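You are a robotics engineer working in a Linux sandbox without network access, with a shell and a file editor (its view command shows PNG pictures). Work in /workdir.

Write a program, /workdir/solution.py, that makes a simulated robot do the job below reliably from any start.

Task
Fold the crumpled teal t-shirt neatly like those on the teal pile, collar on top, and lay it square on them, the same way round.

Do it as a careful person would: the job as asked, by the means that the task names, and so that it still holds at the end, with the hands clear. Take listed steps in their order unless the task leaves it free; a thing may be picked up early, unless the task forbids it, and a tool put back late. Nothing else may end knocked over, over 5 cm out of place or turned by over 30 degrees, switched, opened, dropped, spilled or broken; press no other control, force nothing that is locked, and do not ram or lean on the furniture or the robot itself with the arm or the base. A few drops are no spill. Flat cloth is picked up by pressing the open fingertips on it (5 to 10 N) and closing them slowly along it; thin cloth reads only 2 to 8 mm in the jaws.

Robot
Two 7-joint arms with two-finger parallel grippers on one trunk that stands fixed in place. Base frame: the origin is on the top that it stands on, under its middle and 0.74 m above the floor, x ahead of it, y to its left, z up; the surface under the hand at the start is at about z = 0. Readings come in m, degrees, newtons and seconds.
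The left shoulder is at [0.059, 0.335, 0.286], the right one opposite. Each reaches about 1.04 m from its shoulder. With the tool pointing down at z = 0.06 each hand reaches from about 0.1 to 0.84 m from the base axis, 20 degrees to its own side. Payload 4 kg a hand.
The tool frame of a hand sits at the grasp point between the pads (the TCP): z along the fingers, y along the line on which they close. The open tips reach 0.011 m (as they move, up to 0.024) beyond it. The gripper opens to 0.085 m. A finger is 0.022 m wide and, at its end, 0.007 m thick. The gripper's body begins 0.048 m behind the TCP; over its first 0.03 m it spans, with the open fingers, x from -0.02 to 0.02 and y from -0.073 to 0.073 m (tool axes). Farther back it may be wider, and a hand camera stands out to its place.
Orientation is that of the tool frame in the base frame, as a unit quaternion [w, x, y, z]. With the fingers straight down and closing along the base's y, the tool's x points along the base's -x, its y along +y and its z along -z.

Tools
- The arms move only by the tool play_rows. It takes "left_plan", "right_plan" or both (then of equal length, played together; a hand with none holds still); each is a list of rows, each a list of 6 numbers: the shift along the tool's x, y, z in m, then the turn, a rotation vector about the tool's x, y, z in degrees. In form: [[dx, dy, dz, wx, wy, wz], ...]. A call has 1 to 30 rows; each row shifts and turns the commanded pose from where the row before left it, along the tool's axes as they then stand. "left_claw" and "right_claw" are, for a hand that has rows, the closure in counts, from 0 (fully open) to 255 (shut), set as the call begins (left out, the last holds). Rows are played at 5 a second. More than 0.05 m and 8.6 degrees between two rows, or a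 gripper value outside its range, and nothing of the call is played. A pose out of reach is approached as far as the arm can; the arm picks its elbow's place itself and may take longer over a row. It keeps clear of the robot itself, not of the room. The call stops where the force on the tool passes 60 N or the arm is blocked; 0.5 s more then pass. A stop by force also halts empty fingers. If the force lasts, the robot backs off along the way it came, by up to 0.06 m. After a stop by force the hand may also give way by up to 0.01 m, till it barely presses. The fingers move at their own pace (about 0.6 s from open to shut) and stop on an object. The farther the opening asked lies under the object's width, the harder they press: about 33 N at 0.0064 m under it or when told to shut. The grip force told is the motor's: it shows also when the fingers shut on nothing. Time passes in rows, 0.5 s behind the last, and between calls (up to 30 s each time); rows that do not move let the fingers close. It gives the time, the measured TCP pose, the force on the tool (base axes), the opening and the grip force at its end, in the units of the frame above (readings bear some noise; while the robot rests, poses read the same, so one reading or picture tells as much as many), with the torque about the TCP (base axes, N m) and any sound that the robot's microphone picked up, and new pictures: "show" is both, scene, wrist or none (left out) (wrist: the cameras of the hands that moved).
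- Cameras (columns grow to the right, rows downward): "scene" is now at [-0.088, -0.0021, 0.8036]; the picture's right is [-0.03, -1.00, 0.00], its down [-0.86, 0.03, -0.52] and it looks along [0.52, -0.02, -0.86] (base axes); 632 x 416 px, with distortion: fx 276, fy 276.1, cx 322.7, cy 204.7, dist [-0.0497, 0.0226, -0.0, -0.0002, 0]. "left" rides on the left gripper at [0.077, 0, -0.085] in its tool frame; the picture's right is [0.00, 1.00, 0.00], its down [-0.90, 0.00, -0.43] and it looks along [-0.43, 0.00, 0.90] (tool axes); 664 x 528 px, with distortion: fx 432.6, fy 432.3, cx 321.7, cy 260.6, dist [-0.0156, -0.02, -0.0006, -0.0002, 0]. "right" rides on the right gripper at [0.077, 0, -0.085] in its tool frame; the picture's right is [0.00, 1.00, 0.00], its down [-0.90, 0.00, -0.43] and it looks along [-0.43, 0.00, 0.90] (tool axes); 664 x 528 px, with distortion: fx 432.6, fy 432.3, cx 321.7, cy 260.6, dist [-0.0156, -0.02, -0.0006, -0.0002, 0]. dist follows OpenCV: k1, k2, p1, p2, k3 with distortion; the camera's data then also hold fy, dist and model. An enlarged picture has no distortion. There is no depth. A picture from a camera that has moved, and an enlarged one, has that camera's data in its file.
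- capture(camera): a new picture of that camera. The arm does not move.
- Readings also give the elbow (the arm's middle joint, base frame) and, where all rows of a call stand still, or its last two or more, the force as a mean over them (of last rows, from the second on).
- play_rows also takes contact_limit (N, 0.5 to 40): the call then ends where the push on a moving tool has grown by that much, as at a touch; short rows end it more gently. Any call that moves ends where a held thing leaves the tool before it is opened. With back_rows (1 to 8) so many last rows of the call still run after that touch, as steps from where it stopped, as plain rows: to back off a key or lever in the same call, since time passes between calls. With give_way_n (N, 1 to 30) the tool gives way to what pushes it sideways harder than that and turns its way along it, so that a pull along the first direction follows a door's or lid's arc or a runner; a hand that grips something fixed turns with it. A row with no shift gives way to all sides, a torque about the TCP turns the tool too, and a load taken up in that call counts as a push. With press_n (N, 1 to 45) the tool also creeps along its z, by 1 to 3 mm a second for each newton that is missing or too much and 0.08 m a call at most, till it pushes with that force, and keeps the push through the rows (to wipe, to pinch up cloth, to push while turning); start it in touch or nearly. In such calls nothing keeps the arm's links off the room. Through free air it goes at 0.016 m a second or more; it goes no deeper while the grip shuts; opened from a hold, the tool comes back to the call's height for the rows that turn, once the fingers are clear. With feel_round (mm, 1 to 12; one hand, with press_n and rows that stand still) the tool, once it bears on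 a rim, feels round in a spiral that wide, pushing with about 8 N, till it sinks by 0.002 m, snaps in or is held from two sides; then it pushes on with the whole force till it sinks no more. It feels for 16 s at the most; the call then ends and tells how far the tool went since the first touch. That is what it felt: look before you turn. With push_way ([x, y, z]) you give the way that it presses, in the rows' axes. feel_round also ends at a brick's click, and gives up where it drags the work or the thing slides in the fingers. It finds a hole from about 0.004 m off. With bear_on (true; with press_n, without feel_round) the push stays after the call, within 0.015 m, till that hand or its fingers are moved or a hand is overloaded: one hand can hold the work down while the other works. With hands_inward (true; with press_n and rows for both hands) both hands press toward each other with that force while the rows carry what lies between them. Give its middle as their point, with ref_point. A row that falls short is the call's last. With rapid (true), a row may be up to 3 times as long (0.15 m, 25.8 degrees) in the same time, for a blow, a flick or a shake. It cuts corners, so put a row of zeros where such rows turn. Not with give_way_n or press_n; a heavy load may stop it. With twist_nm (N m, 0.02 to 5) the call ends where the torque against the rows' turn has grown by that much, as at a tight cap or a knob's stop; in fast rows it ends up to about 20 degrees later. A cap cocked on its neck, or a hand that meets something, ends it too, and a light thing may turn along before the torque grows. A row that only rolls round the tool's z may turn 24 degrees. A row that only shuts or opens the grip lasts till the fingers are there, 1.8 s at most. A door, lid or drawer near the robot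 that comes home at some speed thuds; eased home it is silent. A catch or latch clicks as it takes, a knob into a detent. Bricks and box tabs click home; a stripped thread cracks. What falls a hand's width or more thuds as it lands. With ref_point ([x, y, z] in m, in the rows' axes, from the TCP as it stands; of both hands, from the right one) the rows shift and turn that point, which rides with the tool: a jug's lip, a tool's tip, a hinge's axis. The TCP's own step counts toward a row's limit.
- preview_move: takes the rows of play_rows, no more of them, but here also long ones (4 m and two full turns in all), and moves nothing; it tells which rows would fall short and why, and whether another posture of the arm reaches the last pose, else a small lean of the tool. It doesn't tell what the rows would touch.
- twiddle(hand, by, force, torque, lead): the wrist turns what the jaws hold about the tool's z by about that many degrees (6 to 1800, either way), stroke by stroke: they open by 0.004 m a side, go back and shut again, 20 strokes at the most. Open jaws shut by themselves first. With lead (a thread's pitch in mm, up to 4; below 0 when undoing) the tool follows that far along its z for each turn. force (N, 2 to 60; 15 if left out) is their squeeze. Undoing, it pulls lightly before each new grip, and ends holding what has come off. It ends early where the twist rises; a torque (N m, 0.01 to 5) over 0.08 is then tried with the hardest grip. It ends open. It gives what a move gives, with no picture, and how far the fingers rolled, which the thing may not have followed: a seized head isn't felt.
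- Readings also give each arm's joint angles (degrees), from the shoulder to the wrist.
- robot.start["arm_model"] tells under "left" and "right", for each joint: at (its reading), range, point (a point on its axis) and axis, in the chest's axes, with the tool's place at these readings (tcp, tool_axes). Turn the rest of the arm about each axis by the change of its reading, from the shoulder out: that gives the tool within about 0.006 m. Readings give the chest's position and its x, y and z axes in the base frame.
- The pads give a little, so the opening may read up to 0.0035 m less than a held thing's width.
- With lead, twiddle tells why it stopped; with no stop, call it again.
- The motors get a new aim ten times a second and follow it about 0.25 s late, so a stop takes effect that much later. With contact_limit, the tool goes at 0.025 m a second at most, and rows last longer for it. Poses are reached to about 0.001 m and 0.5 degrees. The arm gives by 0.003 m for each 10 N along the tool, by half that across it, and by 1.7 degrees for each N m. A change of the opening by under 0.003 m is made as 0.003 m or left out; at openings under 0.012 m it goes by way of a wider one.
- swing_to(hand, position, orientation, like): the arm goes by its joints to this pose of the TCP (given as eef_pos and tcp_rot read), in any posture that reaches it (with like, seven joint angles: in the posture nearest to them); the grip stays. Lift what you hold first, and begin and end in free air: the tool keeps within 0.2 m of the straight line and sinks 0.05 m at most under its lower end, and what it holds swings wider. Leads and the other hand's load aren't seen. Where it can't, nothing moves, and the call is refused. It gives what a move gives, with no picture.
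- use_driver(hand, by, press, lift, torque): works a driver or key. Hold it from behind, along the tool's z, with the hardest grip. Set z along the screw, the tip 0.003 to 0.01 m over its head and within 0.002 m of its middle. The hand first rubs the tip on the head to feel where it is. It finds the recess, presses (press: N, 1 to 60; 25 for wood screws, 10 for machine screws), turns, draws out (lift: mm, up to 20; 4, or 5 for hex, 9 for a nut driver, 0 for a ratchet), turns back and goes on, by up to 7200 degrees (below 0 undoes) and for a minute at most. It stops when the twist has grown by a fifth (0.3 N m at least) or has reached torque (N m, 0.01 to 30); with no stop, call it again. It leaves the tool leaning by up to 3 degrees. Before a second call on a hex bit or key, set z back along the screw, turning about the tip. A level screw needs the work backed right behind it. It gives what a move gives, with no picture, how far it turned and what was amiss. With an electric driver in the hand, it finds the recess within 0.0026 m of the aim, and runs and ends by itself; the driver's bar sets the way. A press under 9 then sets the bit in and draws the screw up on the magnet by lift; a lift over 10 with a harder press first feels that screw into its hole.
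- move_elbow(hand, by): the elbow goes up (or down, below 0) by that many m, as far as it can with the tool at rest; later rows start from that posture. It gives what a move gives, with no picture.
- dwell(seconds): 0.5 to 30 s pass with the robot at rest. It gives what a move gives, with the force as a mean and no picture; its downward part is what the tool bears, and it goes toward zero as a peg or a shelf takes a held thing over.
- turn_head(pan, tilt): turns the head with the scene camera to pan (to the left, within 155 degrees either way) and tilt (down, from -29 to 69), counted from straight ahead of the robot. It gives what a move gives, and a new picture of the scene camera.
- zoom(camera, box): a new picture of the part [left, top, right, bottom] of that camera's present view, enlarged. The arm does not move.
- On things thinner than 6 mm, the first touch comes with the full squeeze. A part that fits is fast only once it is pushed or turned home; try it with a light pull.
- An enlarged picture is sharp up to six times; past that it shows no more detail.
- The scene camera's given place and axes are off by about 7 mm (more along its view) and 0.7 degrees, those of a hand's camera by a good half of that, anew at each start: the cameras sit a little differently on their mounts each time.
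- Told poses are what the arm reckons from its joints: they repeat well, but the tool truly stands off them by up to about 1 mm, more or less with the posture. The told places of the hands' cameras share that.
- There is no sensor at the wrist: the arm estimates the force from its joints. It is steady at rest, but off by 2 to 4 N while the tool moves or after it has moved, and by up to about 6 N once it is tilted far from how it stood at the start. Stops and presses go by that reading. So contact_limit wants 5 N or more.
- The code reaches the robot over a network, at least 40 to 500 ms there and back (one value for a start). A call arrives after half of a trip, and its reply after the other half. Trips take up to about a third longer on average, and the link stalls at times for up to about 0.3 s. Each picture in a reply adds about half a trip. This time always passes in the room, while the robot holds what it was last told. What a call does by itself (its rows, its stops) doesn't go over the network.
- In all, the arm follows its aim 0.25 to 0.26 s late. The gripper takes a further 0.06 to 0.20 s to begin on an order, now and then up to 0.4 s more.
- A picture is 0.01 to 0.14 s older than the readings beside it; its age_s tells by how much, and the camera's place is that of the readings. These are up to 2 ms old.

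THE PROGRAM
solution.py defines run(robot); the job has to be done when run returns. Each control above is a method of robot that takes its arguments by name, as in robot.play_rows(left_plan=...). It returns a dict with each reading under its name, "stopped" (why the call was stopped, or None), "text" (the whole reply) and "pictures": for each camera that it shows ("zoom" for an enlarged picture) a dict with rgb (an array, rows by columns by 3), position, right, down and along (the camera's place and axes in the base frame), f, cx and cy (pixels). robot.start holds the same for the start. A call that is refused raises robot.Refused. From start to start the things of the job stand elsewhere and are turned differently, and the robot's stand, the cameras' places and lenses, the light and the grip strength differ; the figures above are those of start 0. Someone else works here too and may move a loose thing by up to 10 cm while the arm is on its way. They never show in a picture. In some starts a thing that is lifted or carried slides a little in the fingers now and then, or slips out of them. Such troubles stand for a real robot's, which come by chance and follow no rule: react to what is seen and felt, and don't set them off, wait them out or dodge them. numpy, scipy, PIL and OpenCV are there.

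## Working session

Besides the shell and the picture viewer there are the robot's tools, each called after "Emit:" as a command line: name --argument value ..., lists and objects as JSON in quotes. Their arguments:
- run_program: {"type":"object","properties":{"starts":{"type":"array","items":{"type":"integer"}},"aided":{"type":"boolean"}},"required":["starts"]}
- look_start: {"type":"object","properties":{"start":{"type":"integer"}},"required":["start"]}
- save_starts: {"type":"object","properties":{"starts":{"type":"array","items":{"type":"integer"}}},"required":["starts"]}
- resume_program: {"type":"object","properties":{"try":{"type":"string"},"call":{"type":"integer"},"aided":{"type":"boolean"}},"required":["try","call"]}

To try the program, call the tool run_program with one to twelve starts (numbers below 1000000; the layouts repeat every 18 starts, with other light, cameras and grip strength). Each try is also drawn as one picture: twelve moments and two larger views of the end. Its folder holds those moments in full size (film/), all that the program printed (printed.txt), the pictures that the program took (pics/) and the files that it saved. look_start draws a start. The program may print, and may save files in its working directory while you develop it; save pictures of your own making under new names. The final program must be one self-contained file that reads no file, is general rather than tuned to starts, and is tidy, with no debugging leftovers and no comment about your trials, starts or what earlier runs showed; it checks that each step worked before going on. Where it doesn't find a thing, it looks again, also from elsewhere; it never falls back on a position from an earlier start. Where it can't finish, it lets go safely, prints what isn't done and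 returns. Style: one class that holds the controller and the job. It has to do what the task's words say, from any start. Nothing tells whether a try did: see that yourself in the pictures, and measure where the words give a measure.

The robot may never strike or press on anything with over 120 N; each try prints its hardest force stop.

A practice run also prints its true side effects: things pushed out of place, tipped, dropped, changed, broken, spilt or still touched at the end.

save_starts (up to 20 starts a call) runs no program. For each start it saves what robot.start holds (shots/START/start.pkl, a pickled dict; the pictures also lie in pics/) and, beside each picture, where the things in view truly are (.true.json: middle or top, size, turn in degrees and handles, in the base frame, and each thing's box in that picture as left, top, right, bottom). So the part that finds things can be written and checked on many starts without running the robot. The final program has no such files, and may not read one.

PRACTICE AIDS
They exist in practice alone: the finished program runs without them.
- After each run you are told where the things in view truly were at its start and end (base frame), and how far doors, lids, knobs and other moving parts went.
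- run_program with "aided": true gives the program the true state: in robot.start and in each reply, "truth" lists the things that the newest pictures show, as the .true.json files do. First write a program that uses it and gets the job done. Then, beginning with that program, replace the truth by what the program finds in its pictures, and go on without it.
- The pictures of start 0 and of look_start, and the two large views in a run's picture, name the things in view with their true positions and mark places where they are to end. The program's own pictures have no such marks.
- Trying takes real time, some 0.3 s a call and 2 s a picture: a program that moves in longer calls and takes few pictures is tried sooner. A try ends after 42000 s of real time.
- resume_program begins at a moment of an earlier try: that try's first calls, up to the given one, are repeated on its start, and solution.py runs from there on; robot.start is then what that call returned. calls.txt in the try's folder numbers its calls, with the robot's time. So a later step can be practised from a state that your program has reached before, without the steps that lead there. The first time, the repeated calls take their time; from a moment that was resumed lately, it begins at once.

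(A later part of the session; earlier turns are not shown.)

View /workdir/runs/018_start676/film.png

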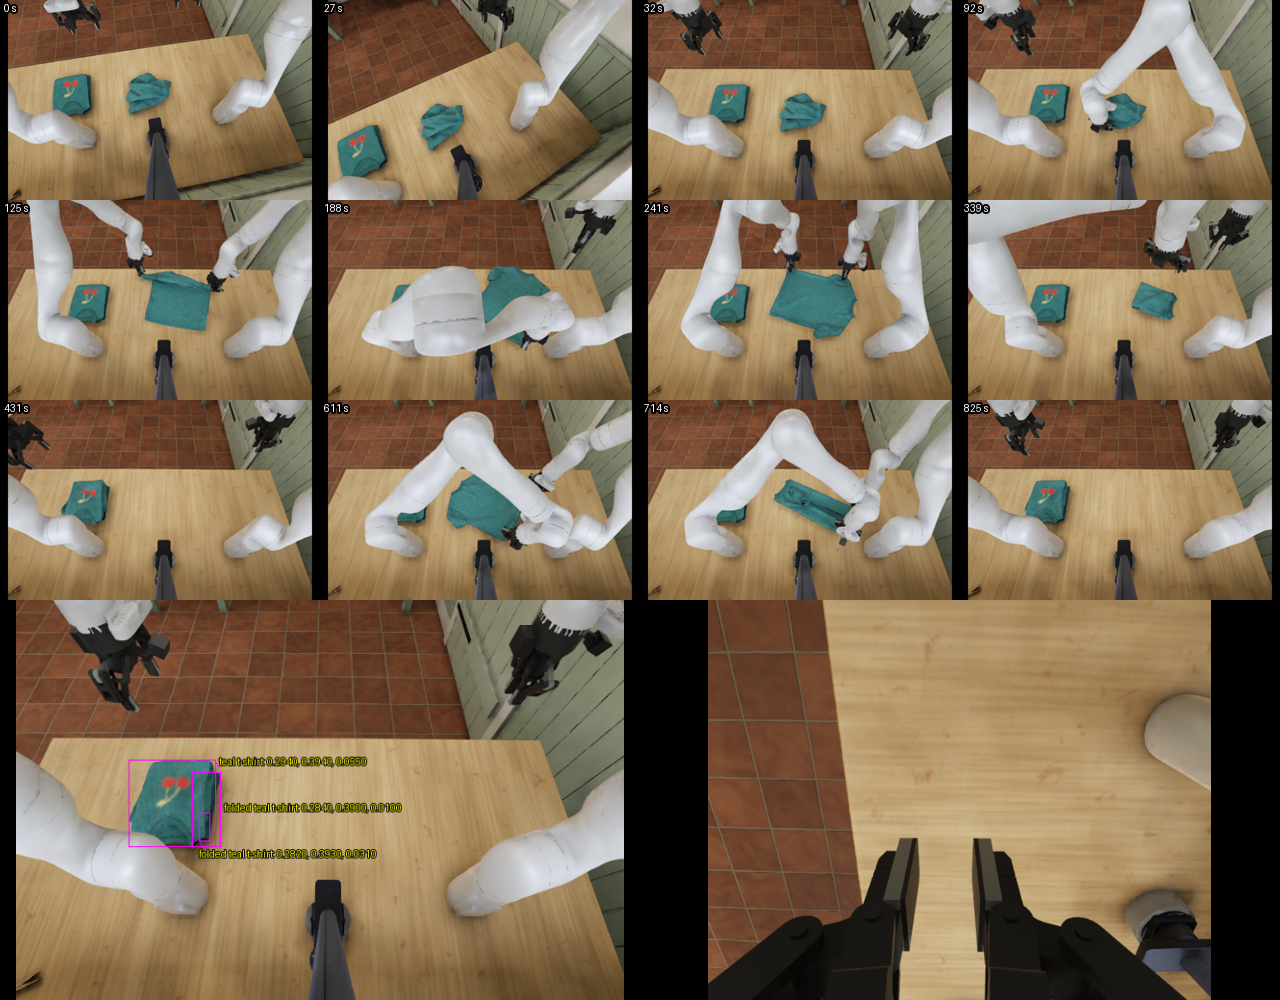

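View /workdir/runs/018_start679/film.png

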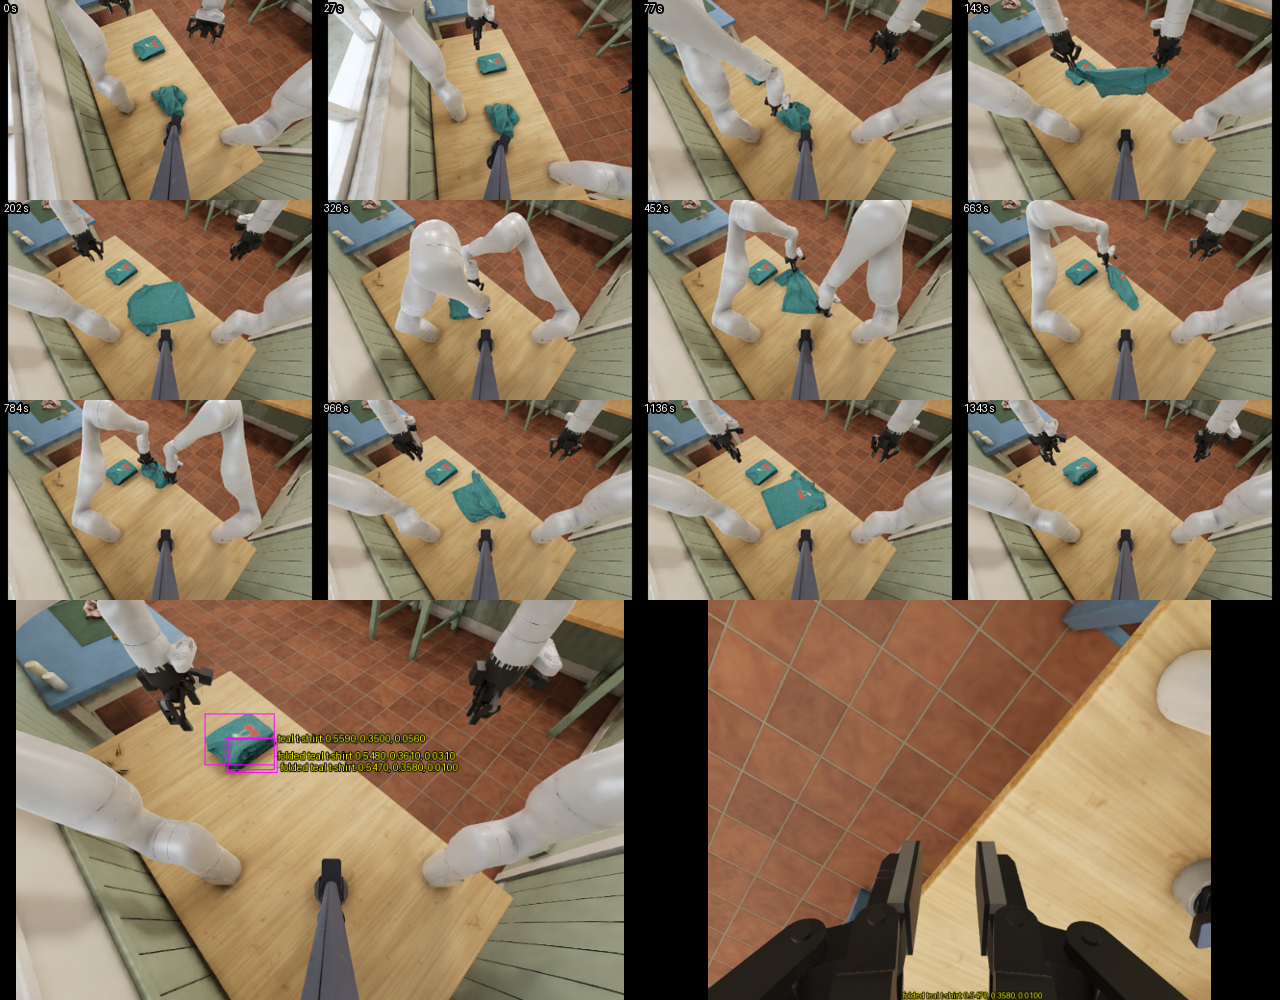

